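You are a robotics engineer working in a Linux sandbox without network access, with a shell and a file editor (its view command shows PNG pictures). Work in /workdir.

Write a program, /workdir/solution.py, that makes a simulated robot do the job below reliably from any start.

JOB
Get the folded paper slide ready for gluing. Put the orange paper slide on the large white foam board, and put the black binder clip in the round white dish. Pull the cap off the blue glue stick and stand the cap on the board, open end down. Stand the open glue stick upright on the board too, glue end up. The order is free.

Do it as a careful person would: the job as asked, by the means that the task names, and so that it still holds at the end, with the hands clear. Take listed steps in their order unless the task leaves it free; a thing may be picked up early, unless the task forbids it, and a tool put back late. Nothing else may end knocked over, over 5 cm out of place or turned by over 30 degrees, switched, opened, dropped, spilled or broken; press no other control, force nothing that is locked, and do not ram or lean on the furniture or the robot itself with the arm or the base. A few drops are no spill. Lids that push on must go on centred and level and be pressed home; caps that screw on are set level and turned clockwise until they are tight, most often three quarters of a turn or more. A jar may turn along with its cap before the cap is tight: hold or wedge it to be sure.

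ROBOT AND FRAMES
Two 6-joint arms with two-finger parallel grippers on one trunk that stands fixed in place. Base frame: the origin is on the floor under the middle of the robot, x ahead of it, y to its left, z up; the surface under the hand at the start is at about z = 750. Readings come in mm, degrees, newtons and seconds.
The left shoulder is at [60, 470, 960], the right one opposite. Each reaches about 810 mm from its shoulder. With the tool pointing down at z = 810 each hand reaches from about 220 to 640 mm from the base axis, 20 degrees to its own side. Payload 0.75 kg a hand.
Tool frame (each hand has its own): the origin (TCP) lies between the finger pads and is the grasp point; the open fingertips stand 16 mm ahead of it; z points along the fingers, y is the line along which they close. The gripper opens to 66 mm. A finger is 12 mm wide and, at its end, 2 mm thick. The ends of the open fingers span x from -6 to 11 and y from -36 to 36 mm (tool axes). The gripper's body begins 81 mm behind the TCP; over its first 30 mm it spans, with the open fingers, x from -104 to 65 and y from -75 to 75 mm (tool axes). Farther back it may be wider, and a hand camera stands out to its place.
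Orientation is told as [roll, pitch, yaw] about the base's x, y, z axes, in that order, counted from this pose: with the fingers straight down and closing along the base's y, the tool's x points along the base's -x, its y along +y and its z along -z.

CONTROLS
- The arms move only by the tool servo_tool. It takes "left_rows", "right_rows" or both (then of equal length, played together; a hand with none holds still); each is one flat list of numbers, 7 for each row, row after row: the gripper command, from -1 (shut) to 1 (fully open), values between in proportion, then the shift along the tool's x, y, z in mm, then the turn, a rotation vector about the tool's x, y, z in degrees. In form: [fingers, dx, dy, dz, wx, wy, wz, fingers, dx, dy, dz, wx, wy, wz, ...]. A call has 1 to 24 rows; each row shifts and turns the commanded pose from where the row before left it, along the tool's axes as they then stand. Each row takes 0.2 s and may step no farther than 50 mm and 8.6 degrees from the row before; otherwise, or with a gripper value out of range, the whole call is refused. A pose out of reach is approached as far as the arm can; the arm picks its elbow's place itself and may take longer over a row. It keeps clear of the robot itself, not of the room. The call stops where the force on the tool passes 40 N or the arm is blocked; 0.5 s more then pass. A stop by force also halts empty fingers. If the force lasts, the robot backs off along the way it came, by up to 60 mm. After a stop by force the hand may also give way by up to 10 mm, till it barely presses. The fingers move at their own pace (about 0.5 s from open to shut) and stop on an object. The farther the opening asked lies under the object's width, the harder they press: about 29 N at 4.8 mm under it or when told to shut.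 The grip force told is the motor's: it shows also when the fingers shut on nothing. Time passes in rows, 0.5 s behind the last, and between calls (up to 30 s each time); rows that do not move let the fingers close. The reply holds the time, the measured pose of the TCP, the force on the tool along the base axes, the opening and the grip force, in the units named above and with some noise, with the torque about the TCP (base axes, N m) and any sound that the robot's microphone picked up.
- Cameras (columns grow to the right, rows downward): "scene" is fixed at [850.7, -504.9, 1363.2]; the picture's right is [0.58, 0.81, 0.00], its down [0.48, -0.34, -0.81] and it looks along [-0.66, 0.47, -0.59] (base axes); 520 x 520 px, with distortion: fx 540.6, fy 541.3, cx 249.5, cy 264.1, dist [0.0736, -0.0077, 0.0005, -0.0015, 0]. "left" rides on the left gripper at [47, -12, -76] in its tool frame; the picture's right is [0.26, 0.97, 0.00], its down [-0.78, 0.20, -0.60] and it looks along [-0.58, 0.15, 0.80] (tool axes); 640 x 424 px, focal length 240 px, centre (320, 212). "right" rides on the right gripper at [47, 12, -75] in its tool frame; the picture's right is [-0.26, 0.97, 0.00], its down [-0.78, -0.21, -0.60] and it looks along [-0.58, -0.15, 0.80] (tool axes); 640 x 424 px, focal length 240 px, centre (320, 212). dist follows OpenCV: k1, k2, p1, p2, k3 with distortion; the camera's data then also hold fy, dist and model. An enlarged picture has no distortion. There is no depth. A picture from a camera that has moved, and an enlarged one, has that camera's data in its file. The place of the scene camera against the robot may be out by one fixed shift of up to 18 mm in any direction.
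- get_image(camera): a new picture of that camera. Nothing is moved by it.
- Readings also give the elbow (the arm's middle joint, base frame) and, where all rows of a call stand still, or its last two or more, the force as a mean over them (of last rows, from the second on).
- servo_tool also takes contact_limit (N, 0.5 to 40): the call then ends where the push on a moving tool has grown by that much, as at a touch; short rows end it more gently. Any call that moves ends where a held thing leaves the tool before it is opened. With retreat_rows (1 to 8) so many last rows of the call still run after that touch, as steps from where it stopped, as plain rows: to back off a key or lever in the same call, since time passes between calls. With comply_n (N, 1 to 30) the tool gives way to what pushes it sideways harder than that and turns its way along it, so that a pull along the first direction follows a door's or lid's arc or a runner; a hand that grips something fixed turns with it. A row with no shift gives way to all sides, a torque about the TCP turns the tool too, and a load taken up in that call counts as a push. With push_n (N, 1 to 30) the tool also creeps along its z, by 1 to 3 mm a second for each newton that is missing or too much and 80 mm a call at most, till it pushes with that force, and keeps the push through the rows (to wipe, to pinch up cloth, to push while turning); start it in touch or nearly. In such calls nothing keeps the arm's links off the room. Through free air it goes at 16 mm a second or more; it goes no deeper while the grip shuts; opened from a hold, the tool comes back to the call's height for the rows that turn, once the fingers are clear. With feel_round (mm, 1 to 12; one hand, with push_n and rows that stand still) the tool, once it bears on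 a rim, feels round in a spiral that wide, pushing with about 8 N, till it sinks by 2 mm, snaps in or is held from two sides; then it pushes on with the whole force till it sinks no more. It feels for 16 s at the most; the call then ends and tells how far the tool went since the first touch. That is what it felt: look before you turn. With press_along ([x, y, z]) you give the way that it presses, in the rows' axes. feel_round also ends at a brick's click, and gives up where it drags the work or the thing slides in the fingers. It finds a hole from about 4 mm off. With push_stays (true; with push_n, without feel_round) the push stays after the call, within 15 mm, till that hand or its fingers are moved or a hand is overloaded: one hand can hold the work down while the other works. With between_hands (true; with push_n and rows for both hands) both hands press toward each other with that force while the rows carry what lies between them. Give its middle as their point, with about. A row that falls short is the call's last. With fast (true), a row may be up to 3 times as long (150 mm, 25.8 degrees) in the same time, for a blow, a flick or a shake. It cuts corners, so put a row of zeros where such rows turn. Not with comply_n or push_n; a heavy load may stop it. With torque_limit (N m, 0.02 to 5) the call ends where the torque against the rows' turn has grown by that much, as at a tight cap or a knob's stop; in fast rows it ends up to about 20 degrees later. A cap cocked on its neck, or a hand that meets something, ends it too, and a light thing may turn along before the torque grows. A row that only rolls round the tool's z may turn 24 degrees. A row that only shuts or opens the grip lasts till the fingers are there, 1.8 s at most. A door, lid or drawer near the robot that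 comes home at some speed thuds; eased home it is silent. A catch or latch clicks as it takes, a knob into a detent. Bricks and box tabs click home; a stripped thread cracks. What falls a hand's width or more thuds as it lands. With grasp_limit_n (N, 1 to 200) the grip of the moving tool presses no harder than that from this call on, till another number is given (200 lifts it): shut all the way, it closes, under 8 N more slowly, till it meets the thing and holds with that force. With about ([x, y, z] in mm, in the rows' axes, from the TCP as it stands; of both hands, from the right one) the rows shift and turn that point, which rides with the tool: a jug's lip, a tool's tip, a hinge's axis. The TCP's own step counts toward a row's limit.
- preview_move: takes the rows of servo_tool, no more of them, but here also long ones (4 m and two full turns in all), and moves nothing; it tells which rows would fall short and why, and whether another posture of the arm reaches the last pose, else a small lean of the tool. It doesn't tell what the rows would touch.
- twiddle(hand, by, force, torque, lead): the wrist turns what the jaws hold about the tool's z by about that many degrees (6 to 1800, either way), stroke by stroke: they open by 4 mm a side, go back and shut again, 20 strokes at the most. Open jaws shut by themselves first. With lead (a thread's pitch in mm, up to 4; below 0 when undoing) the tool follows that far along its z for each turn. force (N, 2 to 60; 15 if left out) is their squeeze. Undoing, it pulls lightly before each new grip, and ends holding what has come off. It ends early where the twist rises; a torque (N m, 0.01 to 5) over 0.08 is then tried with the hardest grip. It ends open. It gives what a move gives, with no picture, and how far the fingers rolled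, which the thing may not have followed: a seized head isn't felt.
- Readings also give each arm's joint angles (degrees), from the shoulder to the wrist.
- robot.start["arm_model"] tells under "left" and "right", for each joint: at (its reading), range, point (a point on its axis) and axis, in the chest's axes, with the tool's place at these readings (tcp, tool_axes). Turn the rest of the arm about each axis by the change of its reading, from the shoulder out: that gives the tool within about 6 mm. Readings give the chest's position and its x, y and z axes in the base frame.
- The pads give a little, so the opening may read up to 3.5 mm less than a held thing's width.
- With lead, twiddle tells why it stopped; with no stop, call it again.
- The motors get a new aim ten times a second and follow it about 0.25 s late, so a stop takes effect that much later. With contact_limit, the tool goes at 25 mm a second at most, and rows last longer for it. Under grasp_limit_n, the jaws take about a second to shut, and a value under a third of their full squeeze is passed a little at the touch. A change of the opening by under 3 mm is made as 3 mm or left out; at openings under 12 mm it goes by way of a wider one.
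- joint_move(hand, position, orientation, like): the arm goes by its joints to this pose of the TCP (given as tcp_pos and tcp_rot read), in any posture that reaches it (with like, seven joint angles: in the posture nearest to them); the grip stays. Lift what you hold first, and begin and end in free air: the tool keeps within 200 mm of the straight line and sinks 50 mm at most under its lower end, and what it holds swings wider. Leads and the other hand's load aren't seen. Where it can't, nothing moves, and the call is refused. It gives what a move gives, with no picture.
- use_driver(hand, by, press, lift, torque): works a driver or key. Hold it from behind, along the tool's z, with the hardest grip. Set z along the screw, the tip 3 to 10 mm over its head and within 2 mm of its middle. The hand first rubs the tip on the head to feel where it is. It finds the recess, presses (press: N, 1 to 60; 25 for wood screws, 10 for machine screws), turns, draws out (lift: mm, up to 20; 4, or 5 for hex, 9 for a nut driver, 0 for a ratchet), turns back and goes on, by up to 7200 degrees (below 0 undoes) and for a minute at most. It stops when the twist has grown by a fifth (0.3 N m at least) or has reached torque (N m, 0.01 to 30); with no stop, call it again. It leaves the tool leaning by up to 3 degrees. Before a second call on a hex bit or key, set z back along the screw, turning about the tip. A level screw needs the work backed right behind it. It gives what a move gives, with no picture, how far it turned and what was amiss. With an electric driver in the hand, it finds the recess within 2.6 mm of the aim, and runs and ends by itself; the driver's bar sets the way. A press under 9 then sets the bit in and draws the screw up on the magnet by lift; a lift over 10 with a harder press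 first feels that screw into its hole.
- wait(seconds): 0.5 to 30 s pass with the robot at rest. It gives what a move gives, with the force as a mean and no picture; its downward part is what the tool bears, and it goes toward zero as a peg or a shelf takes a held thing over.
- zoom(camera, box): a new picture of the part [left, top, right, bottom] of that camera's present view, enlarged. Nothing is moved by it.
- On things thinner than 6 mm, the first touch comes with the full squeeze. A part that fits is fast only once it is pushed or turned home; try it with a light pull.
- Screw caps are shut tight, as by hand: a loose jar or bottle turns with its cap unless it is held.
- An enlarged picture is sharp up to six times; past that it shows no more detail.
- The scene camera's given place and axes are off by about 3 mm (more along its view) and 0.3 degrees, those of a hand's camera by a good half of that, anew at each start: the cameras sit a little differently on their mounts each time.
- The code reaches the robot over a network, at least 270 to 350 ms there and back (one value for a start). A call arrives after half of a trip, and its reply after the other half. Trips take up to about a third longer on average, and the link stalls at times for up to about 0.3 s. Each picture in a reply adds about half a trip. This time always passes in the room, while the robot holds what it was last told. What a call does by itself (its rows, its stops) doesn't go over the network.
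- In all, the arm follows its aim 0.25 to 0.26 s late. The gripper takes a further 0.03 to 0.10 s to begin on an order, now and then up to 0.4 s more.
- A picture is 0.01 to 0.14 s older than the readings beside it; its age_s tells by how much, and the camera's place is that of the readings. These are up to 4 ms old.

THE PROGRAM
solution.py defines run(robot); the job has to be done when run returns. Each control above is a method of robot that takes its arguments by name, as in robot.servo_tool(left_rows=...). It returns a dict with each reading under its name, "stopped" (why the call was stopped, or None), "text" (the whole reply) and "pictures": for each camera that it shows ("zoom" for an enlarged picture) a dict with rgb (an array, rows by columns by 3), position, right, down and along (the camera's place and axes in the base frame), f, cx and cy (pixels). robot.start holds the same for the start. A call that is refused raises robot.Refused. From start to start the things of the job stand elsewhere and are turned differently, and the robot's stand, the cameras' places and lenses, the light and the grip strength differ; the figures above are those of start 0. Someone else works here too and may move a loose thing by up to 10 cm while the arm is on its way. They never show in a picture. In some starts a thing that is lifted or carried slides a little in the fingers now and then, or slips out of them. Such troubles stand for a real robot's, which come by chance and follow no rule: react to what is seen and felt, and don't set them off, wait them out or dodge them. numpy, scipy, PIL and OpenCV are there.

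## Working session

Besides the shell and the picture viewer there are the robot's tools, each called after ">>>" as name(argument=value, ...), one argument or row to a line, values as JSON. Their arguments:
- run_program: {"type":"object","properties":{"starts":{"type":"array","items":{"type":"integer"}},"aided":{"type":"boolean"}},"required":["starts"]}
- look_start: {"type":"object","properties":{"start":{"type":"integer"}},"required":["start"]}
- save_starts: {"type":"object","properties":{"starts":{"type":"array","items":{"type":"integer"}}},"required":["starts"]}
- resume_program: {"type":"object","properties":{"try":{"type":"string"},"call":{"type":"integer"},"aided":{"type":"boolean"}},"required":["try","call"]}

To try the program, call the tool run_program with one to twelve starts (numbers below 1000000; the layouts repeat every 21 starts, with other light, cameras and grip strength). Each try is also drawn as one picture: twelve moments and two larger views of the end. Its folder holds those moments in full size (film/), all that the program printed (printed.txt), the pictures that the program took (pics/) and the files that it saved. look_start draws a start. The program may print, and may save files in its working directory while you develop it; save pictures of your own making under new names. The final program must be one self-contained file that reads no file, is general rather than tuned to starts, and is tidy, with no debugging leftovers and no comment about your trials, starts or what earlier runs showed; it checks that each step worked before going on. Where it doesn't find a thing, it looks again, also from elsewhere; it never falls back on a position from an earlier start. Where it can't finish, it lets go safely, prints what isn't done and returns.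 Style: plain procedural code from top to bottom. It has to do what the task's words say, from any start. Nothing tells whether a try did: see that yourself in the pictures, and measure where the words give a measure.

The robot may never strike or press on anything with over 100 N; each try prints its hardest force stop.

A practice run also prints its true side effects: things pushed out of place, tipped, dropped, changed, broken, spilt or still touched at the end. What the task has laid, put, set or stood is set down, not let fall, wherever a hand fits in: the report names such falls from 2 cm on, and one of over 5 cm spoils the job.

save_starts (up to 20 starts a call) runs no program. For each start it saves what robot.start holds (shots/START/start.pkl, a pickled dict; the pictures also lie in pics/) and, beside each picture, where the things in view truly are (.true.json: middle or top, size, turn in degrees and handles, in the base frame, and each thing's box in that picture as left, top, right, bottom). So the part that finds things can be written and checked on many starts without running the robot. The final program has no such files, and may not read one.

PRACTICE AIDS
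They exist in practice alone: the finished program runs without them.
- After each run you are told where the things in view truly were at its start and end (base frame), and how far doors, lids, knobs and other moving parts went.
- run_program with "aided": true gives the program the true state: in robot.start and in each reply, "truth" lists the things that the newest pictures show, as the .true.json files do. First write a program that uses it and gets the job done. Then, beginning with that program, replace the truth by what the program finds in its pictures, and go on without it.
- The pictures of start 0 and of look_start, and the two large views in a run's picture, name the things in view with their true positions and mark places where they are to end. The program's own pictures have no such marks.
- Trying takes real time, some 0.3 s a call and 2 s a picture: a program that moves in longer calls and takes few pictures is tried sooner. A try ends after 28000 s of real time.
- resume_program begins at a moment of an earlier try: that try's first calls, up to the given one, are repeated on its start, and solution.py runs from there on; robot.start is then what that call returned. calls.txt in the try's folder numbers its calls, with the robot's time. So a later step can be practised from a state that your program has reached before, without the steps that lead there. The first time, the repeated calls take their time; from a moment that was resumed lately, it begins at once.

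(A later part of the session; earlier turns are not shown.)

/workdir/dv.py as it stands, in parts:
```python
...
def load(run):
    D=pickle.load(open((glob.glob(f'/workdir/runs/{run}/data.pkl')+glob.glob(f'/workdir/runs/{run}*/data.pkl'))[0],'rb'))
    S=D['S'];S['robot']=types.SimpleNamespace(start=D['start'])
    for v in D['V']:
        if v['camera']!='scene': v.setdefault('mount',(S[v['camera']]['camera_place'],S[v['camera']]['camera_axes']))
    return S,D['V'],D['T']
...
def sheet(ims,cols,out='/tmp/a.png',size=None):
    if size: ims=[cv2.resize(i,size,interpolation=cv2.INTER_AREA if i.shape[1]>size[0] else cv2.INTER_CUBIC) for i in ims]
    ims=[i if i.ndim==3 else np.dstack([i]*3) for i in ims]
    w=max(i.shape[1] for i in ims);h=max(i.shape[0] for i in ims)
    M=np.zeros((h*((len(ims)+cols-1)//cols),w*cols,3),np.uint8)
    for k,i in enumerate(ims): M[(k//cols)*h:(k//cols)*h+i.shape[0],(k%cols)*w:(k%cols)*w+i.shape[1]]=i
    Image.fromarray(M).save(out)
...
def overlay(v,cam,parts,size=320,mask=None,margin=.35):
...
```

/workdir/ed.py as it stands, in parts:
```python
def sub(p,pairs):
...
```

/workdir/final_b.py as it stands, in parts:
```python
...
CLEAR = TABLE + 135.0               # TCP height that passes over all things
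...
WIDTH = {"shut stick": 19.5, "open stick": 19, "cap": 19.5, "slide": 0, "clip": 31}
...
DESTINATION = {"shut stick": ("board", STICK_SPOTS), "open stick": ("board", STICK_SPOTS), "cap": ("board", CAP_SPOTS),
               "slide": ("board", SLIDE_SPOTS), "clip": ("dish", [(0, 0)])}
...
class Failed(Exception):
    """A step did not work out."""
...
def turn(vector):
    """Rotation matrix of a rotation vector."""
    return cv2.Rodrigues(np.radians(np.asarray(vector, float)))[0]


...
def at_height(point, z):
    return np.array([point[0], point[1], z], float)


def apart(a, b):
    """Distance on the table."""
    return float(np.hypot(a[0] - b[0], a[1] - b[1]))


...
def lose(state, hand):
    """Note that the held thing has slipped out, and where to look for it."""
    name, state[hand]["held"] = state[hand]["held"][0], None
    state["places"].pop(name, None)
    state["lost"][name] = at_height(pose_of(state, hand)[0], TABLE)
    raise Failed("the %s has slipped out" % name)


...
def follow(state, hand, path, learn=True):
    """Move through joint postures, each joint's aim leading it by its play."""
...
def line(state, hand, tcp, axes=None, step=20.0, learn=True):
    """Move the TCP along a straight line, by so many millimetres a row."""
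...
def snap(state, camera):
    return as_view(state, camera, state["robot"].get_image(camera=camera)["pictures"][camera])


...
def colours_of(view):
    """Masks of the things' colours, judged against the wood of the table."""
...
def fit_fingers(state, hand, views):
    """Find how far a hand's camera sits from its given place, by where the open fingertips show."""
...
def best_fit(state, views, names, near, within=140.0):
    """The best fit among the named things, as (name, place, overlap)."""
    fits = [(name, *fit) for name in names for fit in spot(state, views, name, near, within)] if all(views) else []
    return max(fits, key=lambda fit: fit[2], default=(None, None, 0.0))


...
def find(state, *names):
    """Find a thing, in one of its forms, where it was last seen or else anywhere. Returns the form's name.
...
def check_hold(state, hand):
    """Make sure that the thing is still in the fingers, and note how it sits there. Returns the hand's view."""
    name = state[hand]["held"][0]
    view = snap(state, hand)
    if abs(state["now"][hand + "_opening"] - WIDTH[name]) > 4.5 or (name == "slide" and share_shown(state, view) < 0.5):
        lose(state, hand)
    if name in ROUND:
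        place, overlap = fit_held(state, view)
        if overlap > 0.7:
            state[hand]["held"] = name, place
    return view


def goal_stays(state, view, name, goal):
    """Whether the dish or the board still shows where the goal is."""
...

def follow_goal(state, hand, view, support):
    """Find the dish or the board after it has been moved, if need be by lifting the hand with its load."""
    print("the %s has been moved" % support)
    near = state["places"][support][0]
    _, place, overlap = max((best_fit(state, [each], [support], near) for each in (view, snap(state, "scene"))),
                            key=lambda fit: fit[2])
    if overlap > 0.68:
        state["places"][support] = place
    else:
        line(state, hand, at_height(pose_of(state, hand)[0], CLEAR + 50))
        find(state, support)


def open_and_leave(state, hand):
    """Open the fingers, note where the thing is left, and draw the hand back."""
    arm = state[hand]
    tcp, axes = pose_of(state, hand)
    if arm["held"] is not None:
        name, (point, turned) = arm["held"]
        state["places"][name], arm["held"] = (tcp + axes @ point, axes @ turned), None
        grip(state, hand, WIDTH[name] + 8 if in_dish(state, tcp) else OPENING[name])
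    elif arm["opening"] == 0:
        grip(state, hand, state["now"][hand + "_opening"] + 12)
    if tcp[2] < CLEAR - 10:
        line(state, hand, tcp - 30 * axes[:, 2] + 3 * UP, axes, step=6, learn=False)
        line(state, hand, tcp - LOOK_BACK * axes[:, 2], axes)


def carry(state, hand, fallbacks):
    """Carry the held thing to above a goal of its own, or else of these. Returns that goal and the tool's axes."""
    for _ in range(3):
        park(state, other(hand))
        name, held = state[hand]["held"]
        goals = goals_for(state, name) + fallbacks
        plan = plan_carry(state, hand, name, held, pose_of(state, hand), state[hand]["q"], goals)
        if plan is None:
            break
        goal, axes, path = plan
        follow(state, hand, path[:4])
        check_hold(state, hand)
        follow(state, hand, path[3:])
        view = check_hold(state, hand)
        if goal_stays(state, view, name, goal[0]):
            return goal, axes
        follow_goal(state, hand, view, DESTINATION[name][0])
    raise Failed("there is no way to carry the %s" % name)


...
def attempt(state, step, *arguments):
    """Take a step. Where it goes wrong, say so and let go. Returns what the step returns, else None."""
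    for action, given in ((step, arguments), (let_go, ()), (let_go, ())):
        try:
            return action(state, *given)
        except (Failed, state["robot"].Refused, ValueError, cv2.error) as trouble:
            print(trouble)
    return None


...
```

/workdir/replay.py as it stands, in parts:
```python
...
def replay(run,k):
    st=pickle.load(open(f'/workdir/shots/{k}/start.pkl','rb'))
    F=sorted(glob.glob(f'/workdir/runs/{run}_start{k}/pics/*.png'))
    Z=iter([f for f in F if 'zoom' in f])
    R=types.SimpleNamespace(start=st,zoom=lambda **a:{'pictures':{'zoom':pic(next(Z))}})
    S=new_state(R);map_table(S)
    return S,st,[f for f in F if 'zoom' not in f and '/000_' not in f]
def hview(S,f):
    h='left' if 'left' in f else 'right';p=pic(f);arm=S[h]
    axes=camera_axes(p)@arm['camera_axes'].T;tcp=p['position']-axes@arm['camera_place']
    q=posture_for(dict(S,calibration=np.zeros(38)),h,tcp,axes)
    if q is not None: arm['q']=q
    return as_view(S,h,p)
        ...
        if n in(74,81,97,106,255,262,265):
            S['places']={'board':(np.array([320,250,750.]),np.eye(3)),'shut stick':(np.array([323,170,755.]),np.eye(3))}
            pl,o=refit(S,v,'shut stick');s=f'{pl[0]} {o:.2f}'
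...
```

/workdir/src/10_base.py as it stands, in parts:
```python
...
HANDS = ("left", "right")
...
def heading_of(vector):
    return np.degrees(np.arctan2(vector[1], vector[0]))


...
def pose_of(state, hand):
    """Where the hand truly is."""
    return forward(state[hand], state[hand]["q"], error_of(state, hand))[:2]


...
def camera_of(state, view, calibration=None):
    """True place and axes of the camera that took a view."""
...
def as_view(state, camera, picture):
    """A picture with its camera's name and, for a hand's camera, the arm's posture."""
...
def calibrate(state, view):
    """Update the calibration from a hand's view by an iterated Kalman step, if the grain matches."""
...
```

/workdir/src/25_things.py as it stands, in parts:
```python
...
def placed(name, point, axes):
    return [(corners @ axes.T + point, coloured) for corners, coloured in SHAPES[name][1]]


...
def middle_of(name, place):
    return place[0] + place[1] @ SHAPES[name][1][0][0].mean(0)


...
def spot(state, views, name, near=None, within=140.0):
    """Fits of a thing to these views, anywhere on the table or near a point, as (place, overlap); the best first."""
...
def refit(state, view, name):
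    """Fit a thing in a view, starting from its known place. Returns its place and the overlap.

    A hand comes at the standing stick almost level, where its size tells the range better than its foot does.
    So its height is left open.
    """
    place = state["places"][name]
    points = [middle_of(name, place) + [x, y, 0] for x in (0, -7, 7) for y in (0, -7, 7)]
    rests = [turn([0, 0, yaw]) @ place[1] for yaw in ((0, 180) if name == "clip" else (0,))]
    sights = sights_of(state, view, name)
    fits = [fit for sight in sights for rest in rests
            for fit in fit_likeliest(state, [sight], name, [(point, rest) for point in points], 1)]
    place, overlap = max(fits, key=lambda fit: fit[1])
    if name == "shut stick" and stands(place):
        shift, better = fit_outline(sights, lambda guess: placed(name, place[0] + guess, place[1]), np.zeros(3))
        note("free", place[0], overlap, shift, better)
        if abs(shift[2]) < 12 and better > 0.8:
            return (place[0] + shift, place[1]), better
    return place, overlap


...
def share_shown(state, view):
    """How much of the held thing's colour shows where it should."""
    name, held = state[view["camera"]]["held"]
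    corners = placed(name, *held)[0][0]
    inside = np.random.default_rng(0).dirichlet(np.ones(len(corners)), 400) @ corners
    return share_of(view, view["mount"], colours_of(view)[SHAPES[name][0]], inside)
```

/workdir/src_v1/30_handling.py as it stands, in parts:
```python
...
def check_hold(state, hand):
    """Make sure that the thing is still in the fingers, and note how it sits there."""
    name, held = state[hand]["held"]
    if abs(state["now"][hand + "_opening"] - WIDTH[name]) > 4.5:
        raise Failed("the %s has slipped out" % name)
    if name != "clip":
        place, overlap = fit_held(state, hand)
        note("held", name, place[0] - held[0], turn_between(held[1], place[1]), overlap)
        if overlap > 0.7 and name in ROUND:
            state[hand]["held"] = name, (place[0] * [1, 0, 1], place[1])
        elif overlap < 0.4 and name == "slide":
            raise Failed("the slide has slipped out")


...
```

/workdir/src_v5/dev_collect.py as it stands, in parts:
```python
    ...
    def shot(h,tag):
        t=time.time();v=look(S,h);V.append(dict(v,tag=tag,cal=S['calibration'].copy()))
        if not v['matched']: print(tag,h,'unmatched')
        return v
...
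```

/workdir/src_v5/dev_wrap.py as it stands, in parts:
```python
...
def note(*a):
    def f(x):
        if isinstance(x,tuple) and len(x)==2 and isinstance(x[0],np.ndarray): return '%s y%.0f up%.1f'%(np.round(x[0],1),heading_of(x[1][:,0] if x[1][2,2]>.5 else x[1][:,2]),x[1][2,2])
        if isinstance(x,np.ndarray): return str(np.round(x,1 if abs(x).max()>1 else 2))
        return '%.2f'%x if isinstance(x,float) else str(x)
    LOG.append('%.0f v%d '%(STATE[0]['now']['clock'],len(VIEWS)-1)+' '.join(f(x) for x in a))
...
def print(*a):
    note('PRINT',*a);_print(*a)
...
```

View /tmp/m.png

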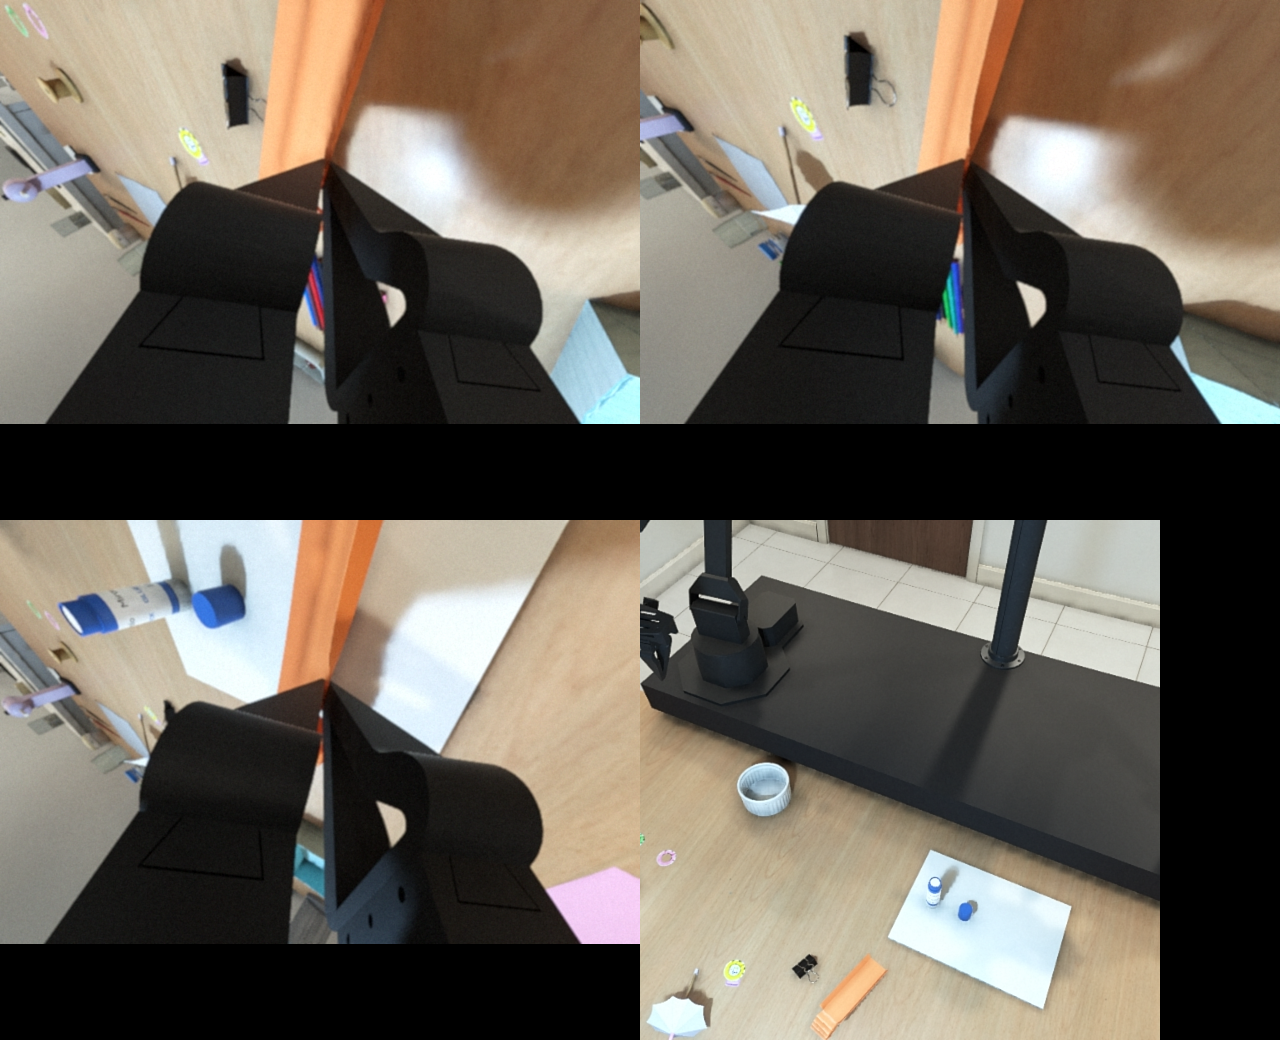

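```bash
cd /workdir; cat > t2.py <<'E'
from replay import *
S,st,F=replay('028',4006)
for h in HANDS:
    vs=[as_view(S,h,st['pictures'][h])];vs.append(hview(S,[f for f in F if h in f][0]));fit_fingers(S,h,vs)
    for v in vs: calibrate(S,v)
V={}
for f in F[2:]:
    n=int(f.split('/')[-1][:3])
    if 'scene' in f: continue
    if n in (198,226,230,233): S['now']=dict(S['now'],left_opening=0.3)
    else: S['now']=dict(S['now'],left_opening=66)
    v=hview(S,f);V[n]=v
    if n not in (198,226,230,233): calibrate(S,v)
    if n in (180,209):
        S['places']={}
        pl,o=spot(S,[v],'slide')[0];S['places']['slide']=pl;print(n,pl[0],heading_of(pl[1][:,0]),o)
    if n in (184,187,213,216):
        pl,o=refit(S,v,'slide');S['places']['slide']=pl;print(n,pl[0],heading_of(pl[1][:,0]),o)
    if n in (198,226,230):
        print(n,pose_of(S,'left')[0])
        v['pl']=S['places']['slide']
ims=[]
for n in (198,226,230):
    c=colours_of(V[n]);o=V[n]['rgb'].copy();o[c['orange']]=(255,0,255);o[c['wood']]=(0,160,0);ims.append(o)
    print(n,[ (round(float(c['warmth'][y,x]),2),round(float(c['light'][y,x]),2)) for x,y in((300,60),(320,100),(290,140),(350,40),(450,40))], V[n]['rgb'][100,300])
sheet(ims,2)
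S.pop('robot');pickle.dump((S,V),open('/tmp/r4006.pkl','wb'))
E
python3 t2.py
```

```text
180 [505.17  17.73 750.  ] -23.12692176853925 0.9269131556319863
184 [501.56  20.02 750.  ] -23.51337250534168 0.9366459627329193
187 [502.2   19.72 750.  ] -23.4299193035012 0.9532237673830594
198 [516.87  40.34 803.51]
209 [511.06  22.   750.  ] -14.428146113992517 0.9296394019349165
213 [507.66  23.41 750.  ] -14.700227396795986 0.9346733668341708
216 [508.29  23.23 750.  ] -14.841540808440085 0.9563543003851092
226 [516.68  46.12 799.69]
230 [334.13 228.69 810.36]
198 [(0.28, 0.02), (0.12, 0.2), (0.16, 0.14), (0.28, -0.02), (0.34, -0.68)] [254 191 135]
226 [(0.12, 0.33), (0.21, 0.27), (0.1, 0.36), (0.78, -0.39), (0.31, -0.48)] [255 196 144]
230 [(0.51, -0.12), (0.49, -0.12), (0.51, -0.12), (0.89, -0.37), (-0.13, 0.06)] [229 148  97]
```

View /tmp/a.png

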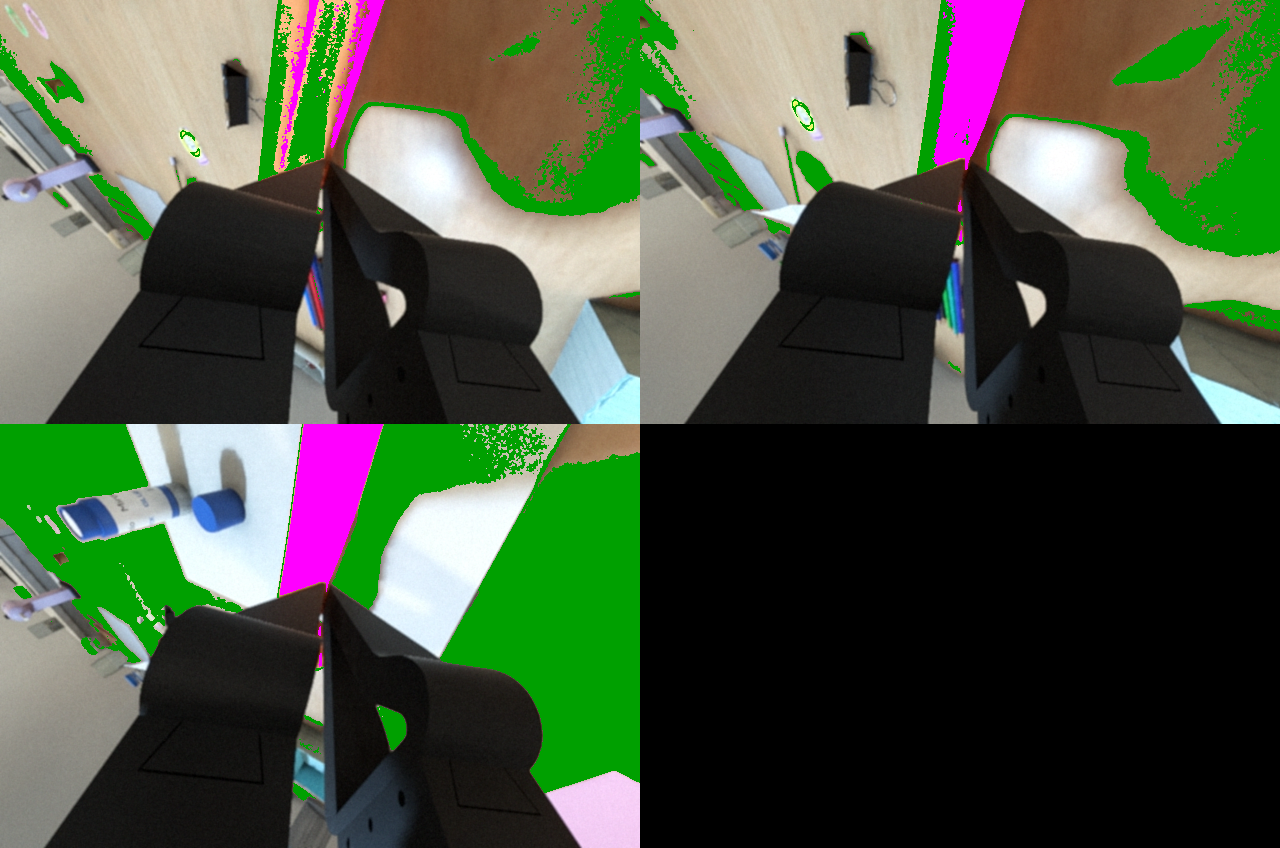

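```bash
cd /workdir; cat > t3.py <<'E'
from replay import *
S,st,F=replay('028',4006)
T=shot(4006)[2]
print({k:(v.get('middle'),v.get('top')) for k,v in T.items() if 'glue' in k})
for h in HANDS:
    vs=[as_view(S,h,st['pictures'][h])];vs.append(hview(S,[f for f in F if h in f][0]));fit_fingers(S,h,vs)
    for v in vs: calibrate(S,v)
V={};ims=[]
for f in F[2:]:
    n=int(f.split('/')[-1][:3])
    if 'scene' in f or n>56: continue
    v=hview(S,f);V[n]=v;m=S[v['camera']]['matches'];calibrate(S,v)
    if n in (27,47):
        S['places']={}
        a=V[n-5]
        fits=spot(S,[a,v],'shut stick');pl,o=fits[0];S['places']['shut stick']=pl;print(n,pl[0],pl[1][:,2],o)
        for u in (a,v): ims.append(overlay(u,camera_of(S,u),placed('shut stick',*pl),mask=colours_of(u)['blue']))
    if n in (31,52,55):
        b=S['places']['shut stick']
        pl,o=refit(S,v,'shut stick');print(n,S[v['camera']]['matches']>m,pl[0],o,pose_of(S,'right')[0],pose_of(S,'right')[1][:,2])
        ims.append(overlay(v,camera_of(S,v),placed('shut stick',*b),mask=colours_of(v)['blue']))
        ims.append(overlay(v,camera_of(S,v),placed('shut stick',*pl),mask=colours_of(v)['blue']))
        if n>31: S['places']['shut stick']=pl
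sheet(ims,4)
E
python3 t3.py
```

```text
{'glue stick': (None, None), 'glue stick cap': (None, None), 'blue glue stick knob': (None, None)}
27 [384.44 -76.86 750.  ] [0. 0. 1.] 0.6895199575816614
31 True [389.73 -61.02 738.45] 0.8353846153846154 [ 364.72 -155.28  911.18] [ 0.19  0.68 -0.71]
47 [384.7  -76.79 750.  ] [0. 0. 1.] 0.679236043095005
52 True [384.8 -76.7 750. ] 0.6556603773584906 [ 315.16 -117.45  909.09] [ 0.61  0.35 -0.71]
55 True [384.64 -76.62 750.  ] 0.7252747252747253 [354.69 -92.66 864.37] [ 0.61  0.36 -0.71]
```

View /tmp/a.png

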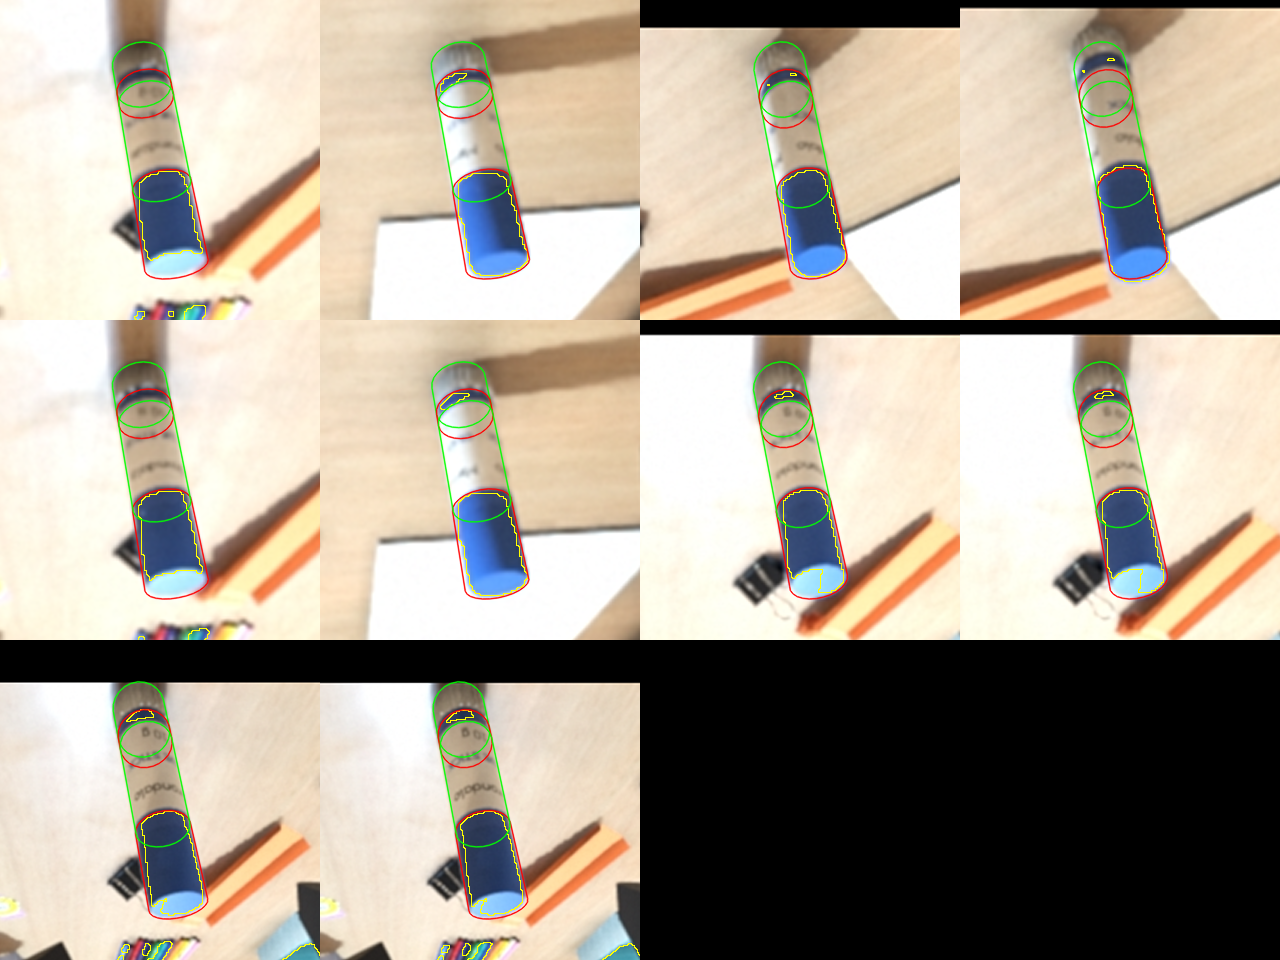

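```bash
cd /workdir; for d in runs/026* runs/027*; do echo $d; grep -A1 -h "free" $d/log.txt | grep -v '^--' | sed -E 's/ +/ /g' | paste - - | sed -E 's/(shut stick).*/\1/' | cut -c1-150; done | head -120
```

```text
runs/026_start2442
52 v7 free [384.1 23.2 750. ] 0.93 [-0.03 0.09 0.1 ] 0.93	52 v7 left 110.00 shut stick
55 v8 free [383.8 23.2 750. ] 0.95 [ 0.17 -0.46 -0.41] 0.94	55 v8 left 45.00 shut stick
123 v17 free [323.9 169.8 755. ] 0.92 [ 0.1 1.3 -0.6] 0.91	123 v17 right 110.00 shut stick
126 v18 free [323.6 170.7 755. ] 0.94 [ 0.05 0.38 -0.17] 0.95	126 v18 right 45.00 shut stick
140 v19 free [324.1 170.3 755. ] 0.94 [-0. -0.12 -0.1 ] 0.94	140 v19 left 110.00 shut stick
143 v20 free [323.9 170.6 755. ] 0.94 [-0.02 0.18 0.12] 0.94	143 v20 left 45.00 shut stick
runs/026_start3201
47 v7 free [378.4 21.5 750. ] 0.89 [ 0.6 -1.8 -1.5] 0.91	47 v7 left 110.00 shut stick
50 v8 free [378.4 21.5 750. ] 0.93 [ 0.3 -0.84 -0.78] 0.93	50 v8 left 45.00 shut stick
120 v17 free [316.4 185.7 755. ] 0.82 [ -0.3 -10.6 4.5] 0.92	120 v17 right 110.00 shut stick
126 v18 free [317.2 183.5 755. ] 0.74 [-0.9 -8.7 3.9] 0.93	126 v18 right 45.00 shut stick
148 v19 free [321.7 172.3 755. ] 0.93 [ 0.04 -0.29 -0.24] 0.93	148 v19 left 110.00 shut stick
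151 v20 free [321.7 172.5 755. ] 0.94 [ 0.02 -0.19 -0.19] 0.94	151 v20 left 45.00 shut stick
runs/026_start669
54 v7 free [382.4 -31.6 750. ] 0.89 [ 0.83 -0.7 -0.98] 0.89	54 v7 left 110.00 shut stick
57 v8 free [382.6 -31.5 750. ] 0.91 [ 0.1 -0.06 -0.01] 0.91	57 v8 left 45.00 shut stick
131 v17 free [321.8 116.1 755. ] 0.92 [ 0.05 0.67 -0.3 ] 0.91	131 v17 right 110.00 shut stick
134 v18 free [321.7 115.9 755. ] 0.94 [-0.05 -0.43 0.22] 0.95	134 v18 right 45.00 shut stick
146 v19 free [323.6 118. 755. ] 0.93 [ 0.04 -0.56 -0.52] 0.93	146 v19 left 110.00 shut stick
149 v20 free [322.4 116.2 755. ] 0.94 [-0.03 0.27 0.25] 0.94	149 v20 left 45.00 shut stick
runs/026_start775
48 v7 free [384.5 -76.1 750. ] 0.87 [ 1.2 3.4 -3.1] 0.89	48 v7 right 110.00 shut stick
51 v8 free [384.4 -76.2 750. ] 0.90 [ 0.6 1.5 -1.5] 0.93	51 v8 right 45.00 shut stick
122 v17 free [325.6 67. 755. ] 0.90 [ 0.2 3.5 -1.6] 0.94	122 v17 right 110.00 shut stick
126 v18 free [325.7 67.8 755. ] 0.88 [ 0.2 2.5 -1.3] 0.96	126 v18 right 45.00 shut stick
145 v19 free [329. 70. 755.] 0.91 [ 0.06 -0.82 -0.66] 0.91	145 v19 left 110.00 shut stick
148 v20 free [328.9 70. 755. ] 0.93 [ 0.02 -0.03 -0.04] 0.92	148 v20 left 45.00 shut stick
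runs/027_start3201
50 v7 free [379.1 21.1 750. ] 0.90 [ 0.5 -1.4 -1.3] 0.90	50 v7 left 110.00 shut stick
54 v8 free [379. 21.2 750. ] 0.92 [ 0.29 -0.82 -0.78] 0.93	54 v8 left 45.00 shut stick
122 v17 free [314.6 187.9 755. ] 0.81 [ -0.4 -11.2 4.5] 0.93	122 v17 right 110.00 shut stick
128 v18 free [314.7 184.9 755. ] 0.74 [-0.7 -8.8 3.9] 0.93	128 v18 right 45.00 shut stick
144 v19 free [319.4 174.1 755. ] 0.93 [ 0.02 -0.25 -0.24] 0.93	144 v19 left 110.00 shut stick
149 v20 free [319.2 174.5 755. ] 0.94 [ 0.01 -0.05 -0.06] 0.95	149 v20 left 45.00 shut stick
```

```bash
cd /workdir; cat > t4.py <<'E'
import glob,numpy as np,cv2,pickle
from PIL import Image
R=[]
for d in sorted(glob.glob('runs/02[348]_*')):
  for f in sorted(glob.glob(d+'/pics/*.png')):
    if 'zoom' in f: continue
    rgb=np.array(Image.open(f).convert('RGB'))
    red, green, blue = cv2.split(np.log(cv2.GaussianBlur(rgb.astype(np.float32), (0, 0), 0.6) + 8))
    full=np.log(255)
    red = np.where((red > full) & (green < full), np.maximum(red, blue + 1.85 * (green - blue)), red)
    light, warmth = (red + green + blue) / 3, red - blue
    wood = (warmth > 0.15) & (warmth < 0.8) & (red - green > 0.2 * warmth) & (light > 4.2)
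    if wood.mean()<0.02: continue
    lit=wood&(light>np.percentile(light[wood],75)-0.35)
    R.append((f,np.median(light[wood]),np.median(warmth[wood]),np.median(light[lit]),np.median(warmth[lit]),wood.mean()))
pickle.dump(R,open('/tmp/ref.pkl','wb'))
A=np.array([r[1:] for r in R]);d=A[:,1]-A[:,3]
print(len(A),np.percentile(d,[0,1,10,50,90,95,99,100]).round(3),np.percentile(A[:,2]-A[:,0],[0,1,10,50,90,95,99,100]).round(3))
for i in np.argsort(-d)[:16]: print(R[i][0],np.round(R[i][1:],2))
import collections
G=collections.defaultdict(list)
for r in R: G[(r[0].split('/')[1],r[0].split('_')[-1])].append(r[1:])
for k,v in list(G.items()):
    if k[1]=='left.png':
        v=np.array(v);print(k[0],np.percentile(v[:,1],[0,50,100]).round(2),np.percentile(v[:,3],[0,50,100]).round(2))
E
python3 t4.py
```

```text
1891 [-0.049 -0.02   0.001  0.007  0.023  0.04   0.086  0.24 ] [0.003 0.005 0.009 0.026 0.08  0.12  0.298 0.446]
runs/028_start4006/pics/198_left.png [5.13 0.46 5.28 0.22 0.36]
runs/028_start4006/pics/226_left.png [4.98 0.43 5.25 0.21 0.37]
runs/023_start3091/pics/208_left.png [4.48 0.4  4.92 0.21 0.24]
runs/023_start3091/pics/196_left.png [4.96 0.38 5.17 0.21 0.3 ]
runs/023_start3091/pics/247_right.png [4.73 0.36 5.08 0.21 0.35]
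runs/023_start3069/pics/261_left.png [4.9  0.33 5.21 0.21 0.37]
runs/023_start3047/pics/241_right.png [5.05 0.34 5.44 0.22 0.43]
runs/023_start3091/pics/203_left.png [4.78 0.32 4.94 0.22 0.26]
runs/023_start3069/pics/299_right.png [5.   0.37 5.44 0.27 0.3 ]
runs/023_start3091/pics/190_left.png [4.97 0.29 5.15 0.19 0.3 ]
runs/028_start4116/pics/120_left.png [4.88 0.31 5.23 0.22 0.1 ]
runs/023_start3069/pics/259_left.png [4.94 0.31 5.14 0.21 0.36]
runs/028_start4116/pics/123_left.png [4.8  0.31 5.14 0.22 0.07]
runs/023_start3135/pics/186_left.png [4.95 0.35 5.15 0.26 0.46]
runs/023_start3069/pics/248_left.png [5.03 0.32 5.29 0.22 0.4 ]
runs/023_start3135/pics/131_left.png [4.9  0.33 5.18 0.24 0.1 ]
023_start3003 [0.25 0.3  0.37] [0.21 0.29 0.37]
023_start3025 [0.28 0.35 0.4 ] [0.25 0.34 0.4 ]
023_start3047 [0.23 0.31 0.42] [0.21 0.3  0.43]
023_start3069 [0.26 0.31 0.39] [0.21 0.29 0.38]
023_start3091 [0.19 0.24 0.4 ] [0.19 0.22 0.26]
023_start3113 [0.28 0.32 0.41] [0.26 0.31 0.39]
023_start3135 [0.23 0.29 0.37] [0.22 0.26 0.36]
023_start3157 [0.26 0.3  0.39] [0.24 0.29 0.37]
024_start3179 [0.24 0.27 0.33] [0.2  0.27 0.32]
024_start3201 [0.21 0.28 0.39] [0.21 0.27 0.38]
024_start3223 [0.23 0.29 0.38] [0.22 0.27 0.37]
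024_start3245 [0.26 0.31 0.39] [0.21 0.29 0.39]
024_start3267 [0.26 0.3  0.32] [0.22 0.3  0.32]
024_start3289 [0.19 0.3  0.39] [0.19 0.28 0.39]
024_start3311 [0.24 0.37 0.46] [0.23 0.37 0.46]
024_start3333 [0.22 0.25 0.31] [0.22 0.24 0.29]
028_start4006 [0.22 0.28 0.46] [0.19 0.24 0.35]
028_start4028 [0.26 0.31 0.4 ] [0.25 0.28 0.39]
028_start4050 [0.21 0.26 0.32] [0.21 0.25 0.31]
028_start4072 [0.21 0.3  0.42] [0.21 0.31 0.42]
028_start4094 [0.22 0.35 0.44] [0.24 0.34 0.44]
028_start4116 [0.22 0.26 0.31] [0.22 0.25 0.31]
028_start4138 [0.29 0.35 0.39] [0.28 0.34 0.39]
028_start4160 [0.25 0.33 0.42] [0.22 0.33 0.41]
```

```bash
cd /workdir; cat > t5.py <<'E'
exec(open('/workdir/dv.py').read())
R=pickle.load(open('/tmp/ref.pkl','rb'))
R.sort(key=lambda r:-(r[2]-r[4]+0.5*(r[3]-r[1])))
ims=[]
for r in R:
    rgb=np.array(Image.open(r[0]).convert('RGB'));c=colours_of({'rgb':rgb})
    if c['orange'].mean()<0.012: continue
    red, green, blue = cv2.split(np.log(cv2.GaussianBlur(rgb.astype(np.float32), (0, 0), 0.6) + 8))
    w=c['warmth']+r[2]-r[4];l=c['light']+r[1]-r[3]
    new=(w>np.maximum(0.27-0.6*l,0.07))&(red-green>0.25*(red-blue))
    o=rgb.copy();o[new&~c['orange']]=(0,255,0);o[c['orange']&~new]=(0,0,255);o[new&c['orange']]=(255,0,255)
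    ims.append(o[:280,100:560])
    if len(ims)==12: break
sheet(ims,4,size=(330,200))
E
python3 t5.py
```

```text
(no output)
```

View /tmp/a.png

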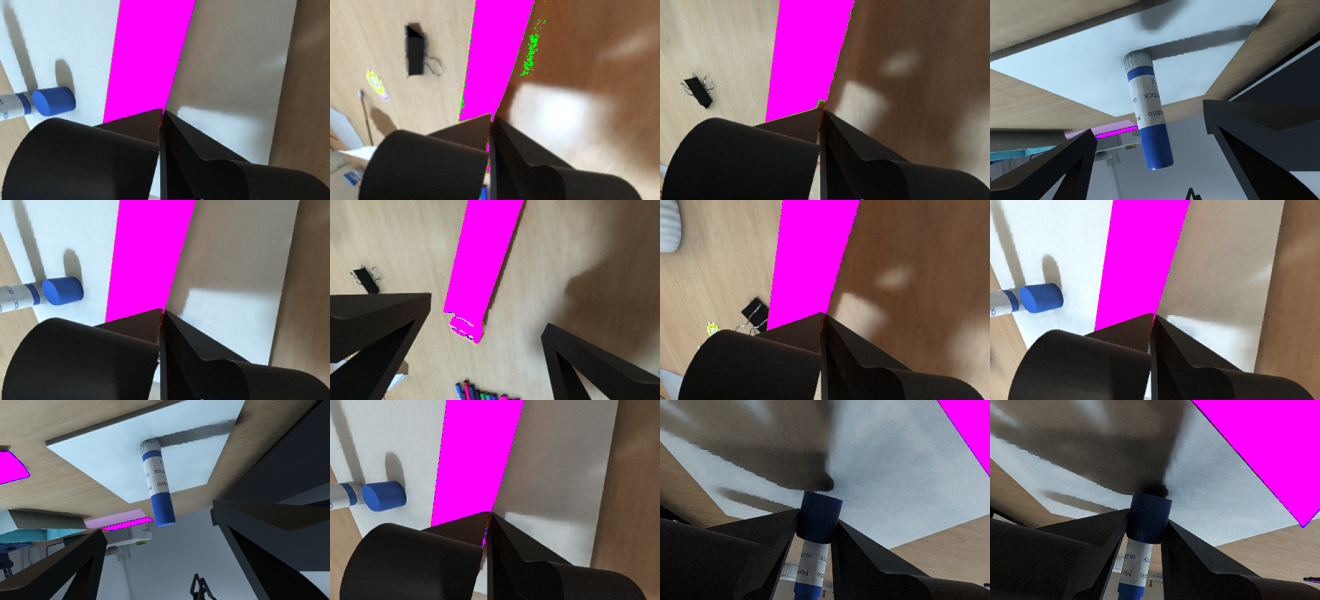

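```bash
cd /workdir; cat > /tmp/e.py <<'E'
import sys;sys.path.insert(0,'/workdir')
from ed import *
sub('30_handling.py',[
('''    if abs(state["now"][hand + "_opening"] - WIDTH[name]) > 4.5 or (name == "slide" and share_shown(state, view) < 0.5):
        lose(state, hand)
''','''    if abs(state["now"][hand + "_opening"] - WIDTH[name]) > 4.5:
        lose(state, hand)
    if name == "slide" and share_shown(state, view) < 0.15:
        raise Failed("the slide does not show in the fingers")
'''),
(('def follow_goal(','def open_and_leave('),'''def has_moved(state, hand, view, support):
    """Find the dish or the board anew, if need be by lifting the hand with its load. Tells whether it has moved."""
    before = state["places"][support]
    _, place, overlap = max((best_fit(state, [each], [support], before[0]) for each in (view, snap(state, "scene"))),
                            key=lambda fit: fit[2])
    note("moved", support, place, overlap)
    if overlap <= 0.68:
        line(state, hand, at_height(pose_of(state, hand)[0], CLEAR + 50))
        place = state["places"][find(state, support)]
    moved = apart(place[0], before[0]) > 6
    state["places"][support] = place if moved or support == "dish" else before
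    return moved


'''),
('''Returns that goal and the tool's axes."""
    for _ in range(3):
''','''Returns that goal and the tool's axes."""
    doubt = True
    for _ in range(4):
'''),
('''        follow(state, hand, path[:4])
        check_hold(state, hand)
        follow(state, hand, path[3:])
        view = check_hold(state, hand)
        if goal_stays(state, view, name, goal[0]):
            return goal, axes
        follow_goal(state, hand, view, DESTINATION[name][0])
''','''        for stretch in filter(None, (path[:4], path[4:])):
            follow(state, hand, stretch)
            view = check_hold(state, hand)
        if not doubt or goal_stays(state, view, name, goal[0]):
            return goal, axes
        doubt = has_moved(state, hand, view, DESTINATION[name][0])
'''),
])
sub('25_things.py',[
('''    So its height is left open.
    """
    place = state["places"][name]
    points = [middle_of(name, place) + [x, y, 0] for x in (0, -7, 7) for y in (0, -7, 7)]
    rests = [turn([0, 0, yaw]) @ place[1] for yaw''','''    So its height is left open, if that agrees better with its known place.
    """
    known = state["places"][name]
    points = [middle_of(name, known) + [x, y, 0] for x in (0, -7, 7) for y in (0, -7, 7)]
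    rests = [turn([0, 0, yaw]) @ known[1] for yaw'''),
('''        if abs(shift[2]) < 12 and better > 0.8:
''','''        if abs(shift[2]) < 12 and better > 0.8 and apart(place[0] + shift, known[0]) < apart(place[0], known[0]):
'''),
])
sub('40_job.py',[('''        except (Failed, state["robot"].Refused, ValueError, cv2.error) as trouble:
''','''        except Exception as trouble:        # also a refused call, or a picture that allows no fit
''')])
E
cat ed.py; python3 /tmp/e.py; ./build.sh; python3 lint.py | grep -v shadows; diff final_b.py solution.py; cat src/dev_fault.py; cat src/dev_wrap.py
```

```text
def sub(p,pairs):
    p='/workdir/src/'+p;s=open(p).read()
    for a,b in pairs:
        if isinstance(a,tuple):
            i=s.index(a[0]);j=s.index(a[1],i) if a[1] else len(s);s=s[:i]+b+s[j:]
        else:
            assert s.count(a)==1,(p,a,s.count(a));s=s.replace(a,b)
    open(p,'w').write(s)
unused top ['run']
901c901
<     So its height is left open.
---
>     So its height is left open, if that agrees better with its known place.
903,905c903,905
<     place = state["places"][name]
<     points = [middle_of(name, place) + [x, y, 0] for x in (0, -7, 7) for y in (0, -7, 7)]
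<     rests = [turn([0, 0, yaw]) @ place[1] for yaw in ((0, 180) if name == "clip" else (0,))]
---
>     known = state["places"][name]
>     points = [middle_of(name, known) + [x, y, 0] for x in (0, -7, 7) for y in (0, -7, 7)]
>     rests = [turn([0, 0, yaw]) @ known[1] for yaw in ((0, 180) if name == "clip" else (0,))]
912c912
<         if abs(shift[2]) < 12 and better > 0.8:
---
>         if abs(shift[2]) < 12 and better > 0.8 and apart(place[0] + shift, known[0]) < apart(place[0], known[0]):
1310c1310
<     if abs(state["now"][hand + "_opening"] - WIDTH[name]) > 4.5 or (name == "slide" and share_shown(state, view) < 0.5):
---
>     if abs(state["now"][hand + "_opening"] - WIDTH[name]) > 4.5:
1311a1312,1313
>     if name == "slide" and share_shown(state, view) < 0.15:
>         raise Failed("the slide does not show in the fingers")
1331,1335c1333,1336
< def follow_goal(state, hand, view, support):
<     """Find the dish or the board after it has been moved, if need be by lifting the hand with its load."""
<     print("the %s has been moved" % support)
<     near = state["places"][support][0]
<     _, place, overlap = max((best_fit(state, [each], [support], near) for each in (view, snap(state, "scene"))),
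---
> def has_moved(state, hand, view, support):
>     """Find the dish or the board anew, if need be by lifting the hand with its load. Tells whether it has moved."""
>     before = state["places"][support]
>     _, place, overlap = max((best_fit(state, [each], [support], before[0]) for each in (view, snap(state, "scene"))),
1337,1339c1338
<     if overlap > 0.68:
<         state["places"][support] = place
<     else:
---
>     if overlap <= 0.68:
1341c1340,1343
<         find(state, support)
---
>         place = state["places"][find(state, support)]
>     moved = apart(place[0], before[0]) > 6
>     state["places"][support] = place if moved or support == "dish" else before
>     return moved
1361c1363,1364
<     for _ in range(3):
---
>     doubt = True
>     for _ in range(4):
1369,1373c1372,1375
<         follow(state, hand, path[:4])
<         check_hold(state, hand)
<         follow(state, hand, path[3:])
<         view = check_hold(state, hand)
<         if goal_stays(state, view, name, goal[0]):
---
>         for stretch in filter(None, (path[:4], path[4:])):
>             follow(state, hand, stretch)
>             view = check_hold(state, hand)
>         if not doubt or goal_stays(state, view, name, goal[0]):
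1375c1377
<         follow_goal(state, hand, view, DESTINATION[name][0])
---
>         doubt = has_moved(state, hand, view, DESTINATION[name][0])
1552c1554
<         except (Failed, state["robot"].Refused, ValueError, cv2.error) as trouble:
---
>         except Exception as trouble:        # also a refused call, or a picture that allows no fit


import pickle,traceback
STATE=[];VIEWS=[];LOG=[]
def note(*a):
    def f(x):
        if isinstance(x,tuple) and len(x)==2 and isinstance(x[0],np.ndarray): return '%s y%.0f up%.1f'%(np.round(x[0],1),heading_of(x[1][:,0] if x[1][2,2]>.5 else x[1][:,2]),x[1][2,2])
        if isinstance(x,np.ndarray): return str(np.round(x,1 if abs(x).max()>1 else 2))
        return '%.2f'%x if isinstance(x,float) else str(x)
    LOG.append('%.0f v%d '%(STATE[0]['now']['clock'],len(VIEWS)-1)+' '.join(f(x) for x in a))
_print=print
def print(*a):
    note('PRINT',*a);_print(*a)
_snap=snap
def snap(state,camera):
    for w in VIEWS[-8:-3]: w.pop('colours',None)
    v=_snap(state,camera);VIEWS.append(v);v['cal']=state['calibration'];v['places']=dict(state['places']);v['held']=state[camera]['held'] if camera!='scene' else None;return v
_look=look
def look(state,hand):
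    v=_look(state,hand);v['cal']=state['calibration']
    if not v['matched']: note('unmatched')
    return v
_run=run
def run(robot):
    np.set_printoptions(suppress=True,linewidth=200)
    try: _run(robot)
    finally:
        open('log.txt','w').write('\n'.join(LOG)+'\n')
        pickle.dump(dict(V=[{k:x for k,x in v.items() if k!='colours'} for v in VIEWS],T={},start=dict(robot.start),S={k:v for k,v in STATE[0].items() if k!='robot'}),open('data.pkl','wb'))

LAYOUTS={0: [380, -30, 345, -339], 1: [430, -80, 344, -186], 2: [380, -30, 275, -128], 3: [380, 20, 426, -148], 4: [380, -30, 250, -193], 5: [380, 20, 364, -102], 6: [380, 20, 405, -73], 7: [380, 20, 317, -243], 8: [380, -80, 284, -242], 9: [380, 20, 285, -251], 10: [380, -30, 331, -339], 11: [380, -30, 424, -115], 12: [380, -80, 291, -285], 13: [380, -30, 246, -256], 14: [380, 20, 314, -80], 15: [380, -30, 373, -176], 16: [380, -80, 257, -283], 17: [430, -30, 390, -112], 18: [380, -30, 382, -182], 19: [380, -80, 344, -171]}
FAULTS={12: ['drop cap'], 19: ['upend'], 11: ['upend'], 18: ['topple cap'], 15: ['drop cap'], 16: ['topple cap']}
ARMED=[]
def truth_line(reply,names=('glue stick','glue stick cap','binder clip','paper slide','ramekin')):
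    tr=reply.get('truth') or []
    tr=tr['things'] if isinstance(tr,dict) else tr
    return '; '.join('%s %s y%s t%s'%(t['name'],np.int32(t['centre']),t.get('yaw'),t.get('tilt')) for t in tr if t['name'] in names and 'centre' in t)
_get_ready=get_ready
def get_ready(state):
    tr=state['robot'].start['truth'];tr=tr['things'] if isinstance(tr,dict) else tr
    T={t['name']:t for t in tr}
    key=np.array(T['glue stick']['centre'][:2]+T['ramekin']['centre'][:2])
    k=min(LAYOUTS,key=lambda k:np.linalg.norm(key-LAYOUTS[k]))
    ARMED.extend(FAULTS.get(k,[]));_print('layout',k,ARMED)
    _get_ready(state)
def fires(f):
    if f in ARMED:
        ARMED.remove(f);note('FAULT',f);return True
_survey=survey
def survey(state):
    _survey(state)
    note('TRUTH',truth_line(state['robot'].get_image(camera='scene')))
def drop(state,hand):
    grip(state,hand,min(66,WIDTH[state[hand]['held'][0]]+20));grip(state,hand,0);lose(state,hand)
def lay(state,hand,yaws):
    name,held=state[hand]['held']
    goals=[(at_height(p,755+10.5),turn([0,0,y])@LYING) for p,_ in goals_for(state,name) for y in yaws]
    global goals_for_
    keep=globals()['goals_for'];globals()['goals_for']=lambda s,n:goals
    try: _set_down(state,hand,[])
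    finally: globals()['goals_for']=keep
_set_down=set_down
def set_down(state,hand,fallbacks):
    name,held=state[hand]['held']
    if fires('drop '+name):
        goal,axes,path=plan_carry(state,hand,name,held,pose_of(state,hand),state[hand]['q'],goals_for(state,name)+fallbacks)
        park(state,other(hand))
        follow(state,hand,path[:max(4,len(path)*6//10)]);drop(state,hand)
    if fires('topple '+name):
        tcp,axes=pose_of(state,hand);line(state,hand,tcp+12*UP,axes@turn([0,28,0]),step=8);drop(state,hand)
    if name=='clip' and fires('dish'):
        p,a=state['places']['dish'];state['places']['dish']=p+[50,60,0],a
    if fires('board '+name):
        p,a=state['places']['board'];state['places']['board']=p+([-40,-80,0] if name!='slide' else [50,70,0]),a
    _set_down(state,hand,fallbacks)
_see_to=see_to
def see_to(state,*names):
    r=_see_to(state,*names)
    if r and names==('cap',) and fires('topple open'):
        find(state,'open stick');hand,tcp,axes=plan_grip(state,'open stick',goals_for(state,'open stick'))
        park(state,other(hand));take(state,hand,'open stick',tcp,axes)
        tcp,axes=pose_of(state,hand);line(state,hand,tcp+12*UP,axes@turn([0,28,0]),step=8);drop(state,hand)
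    return r

_rwr=right_way_round
def right_way_round(state,views,place):
    p,a=_rwr(state,views,place)
    if lies((p,a)) and fires('invert'): return p+23*a[:,2],a@turn([180,0,0])
    return p,a
_rwr2=right_way_round
def right_way_round(state,views,place):
    p,a=_rwr2(state,views,place)
    if stands((p,a)) and 'cap' in state['laid'] and fires('upend'): return p+23*a[:,2],a@turn([180,0,0])
    return p,a


import pickle,traceback
STATE=[];VIEWS=[];LOG=[]
def note(*a):
    def f(x):
        if isinstance(x,tuple) and len(x)==2 and isinstance(x[0],np.ndarray): return '%s y%.0f up%.1f'%(np.round(x[0],1),heading_of(x[1][:,0] if x[1][2,2]>.5 else x[1][:,2]),x[1][2,2])
        if isinstance(x,np.ndarray): return str(np.round(x,1 if abs(x).max()>1 else 2))
        return '%.2f'%x if isinstance(x,float) else str(x)
    LOG.append('%.0f v%d '%(STATE[0]['now']['clock'],len(VIEWS)-1)+' '.join(f(x) for x in a))
_print=print
def print(*a):
    note('PRINT',*a);_print(*a)
_snap=snap
def snap(state,camera):
    for w in VIEWS[-8:-3]: w.pop('colours',None)
    v=_snap(state,camera);VIEWS.append(v);v['cal']=state['calibration'];v['places']=dict(state['places']);v['held']=state[camera]['held'] if camera!='scene' else None;return v
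_look=look
def look(state,hand):
    m=state[hand]['matches'];v=_look(state,hand);v['cal']=state['calibration']
    if m==state[hand]['matches']: note('unmatched')
    return v
_run=run
def run(robot):
    np.set_printoptions(suppress=True,linewidth=200)
    try: _run(robot)
    finally:
        open('log.txt','w').write('\n'.join(LOG)+'\n')
        pickle.dump(dict(V=[{k:x for k,x in v.items() if k!='colours'} for v in VIEWS],T={},start=dict(robot.start),S={k:v for k,v in STATE[0].items() if k!='robot'}),open('data.pkl','wb'))
```

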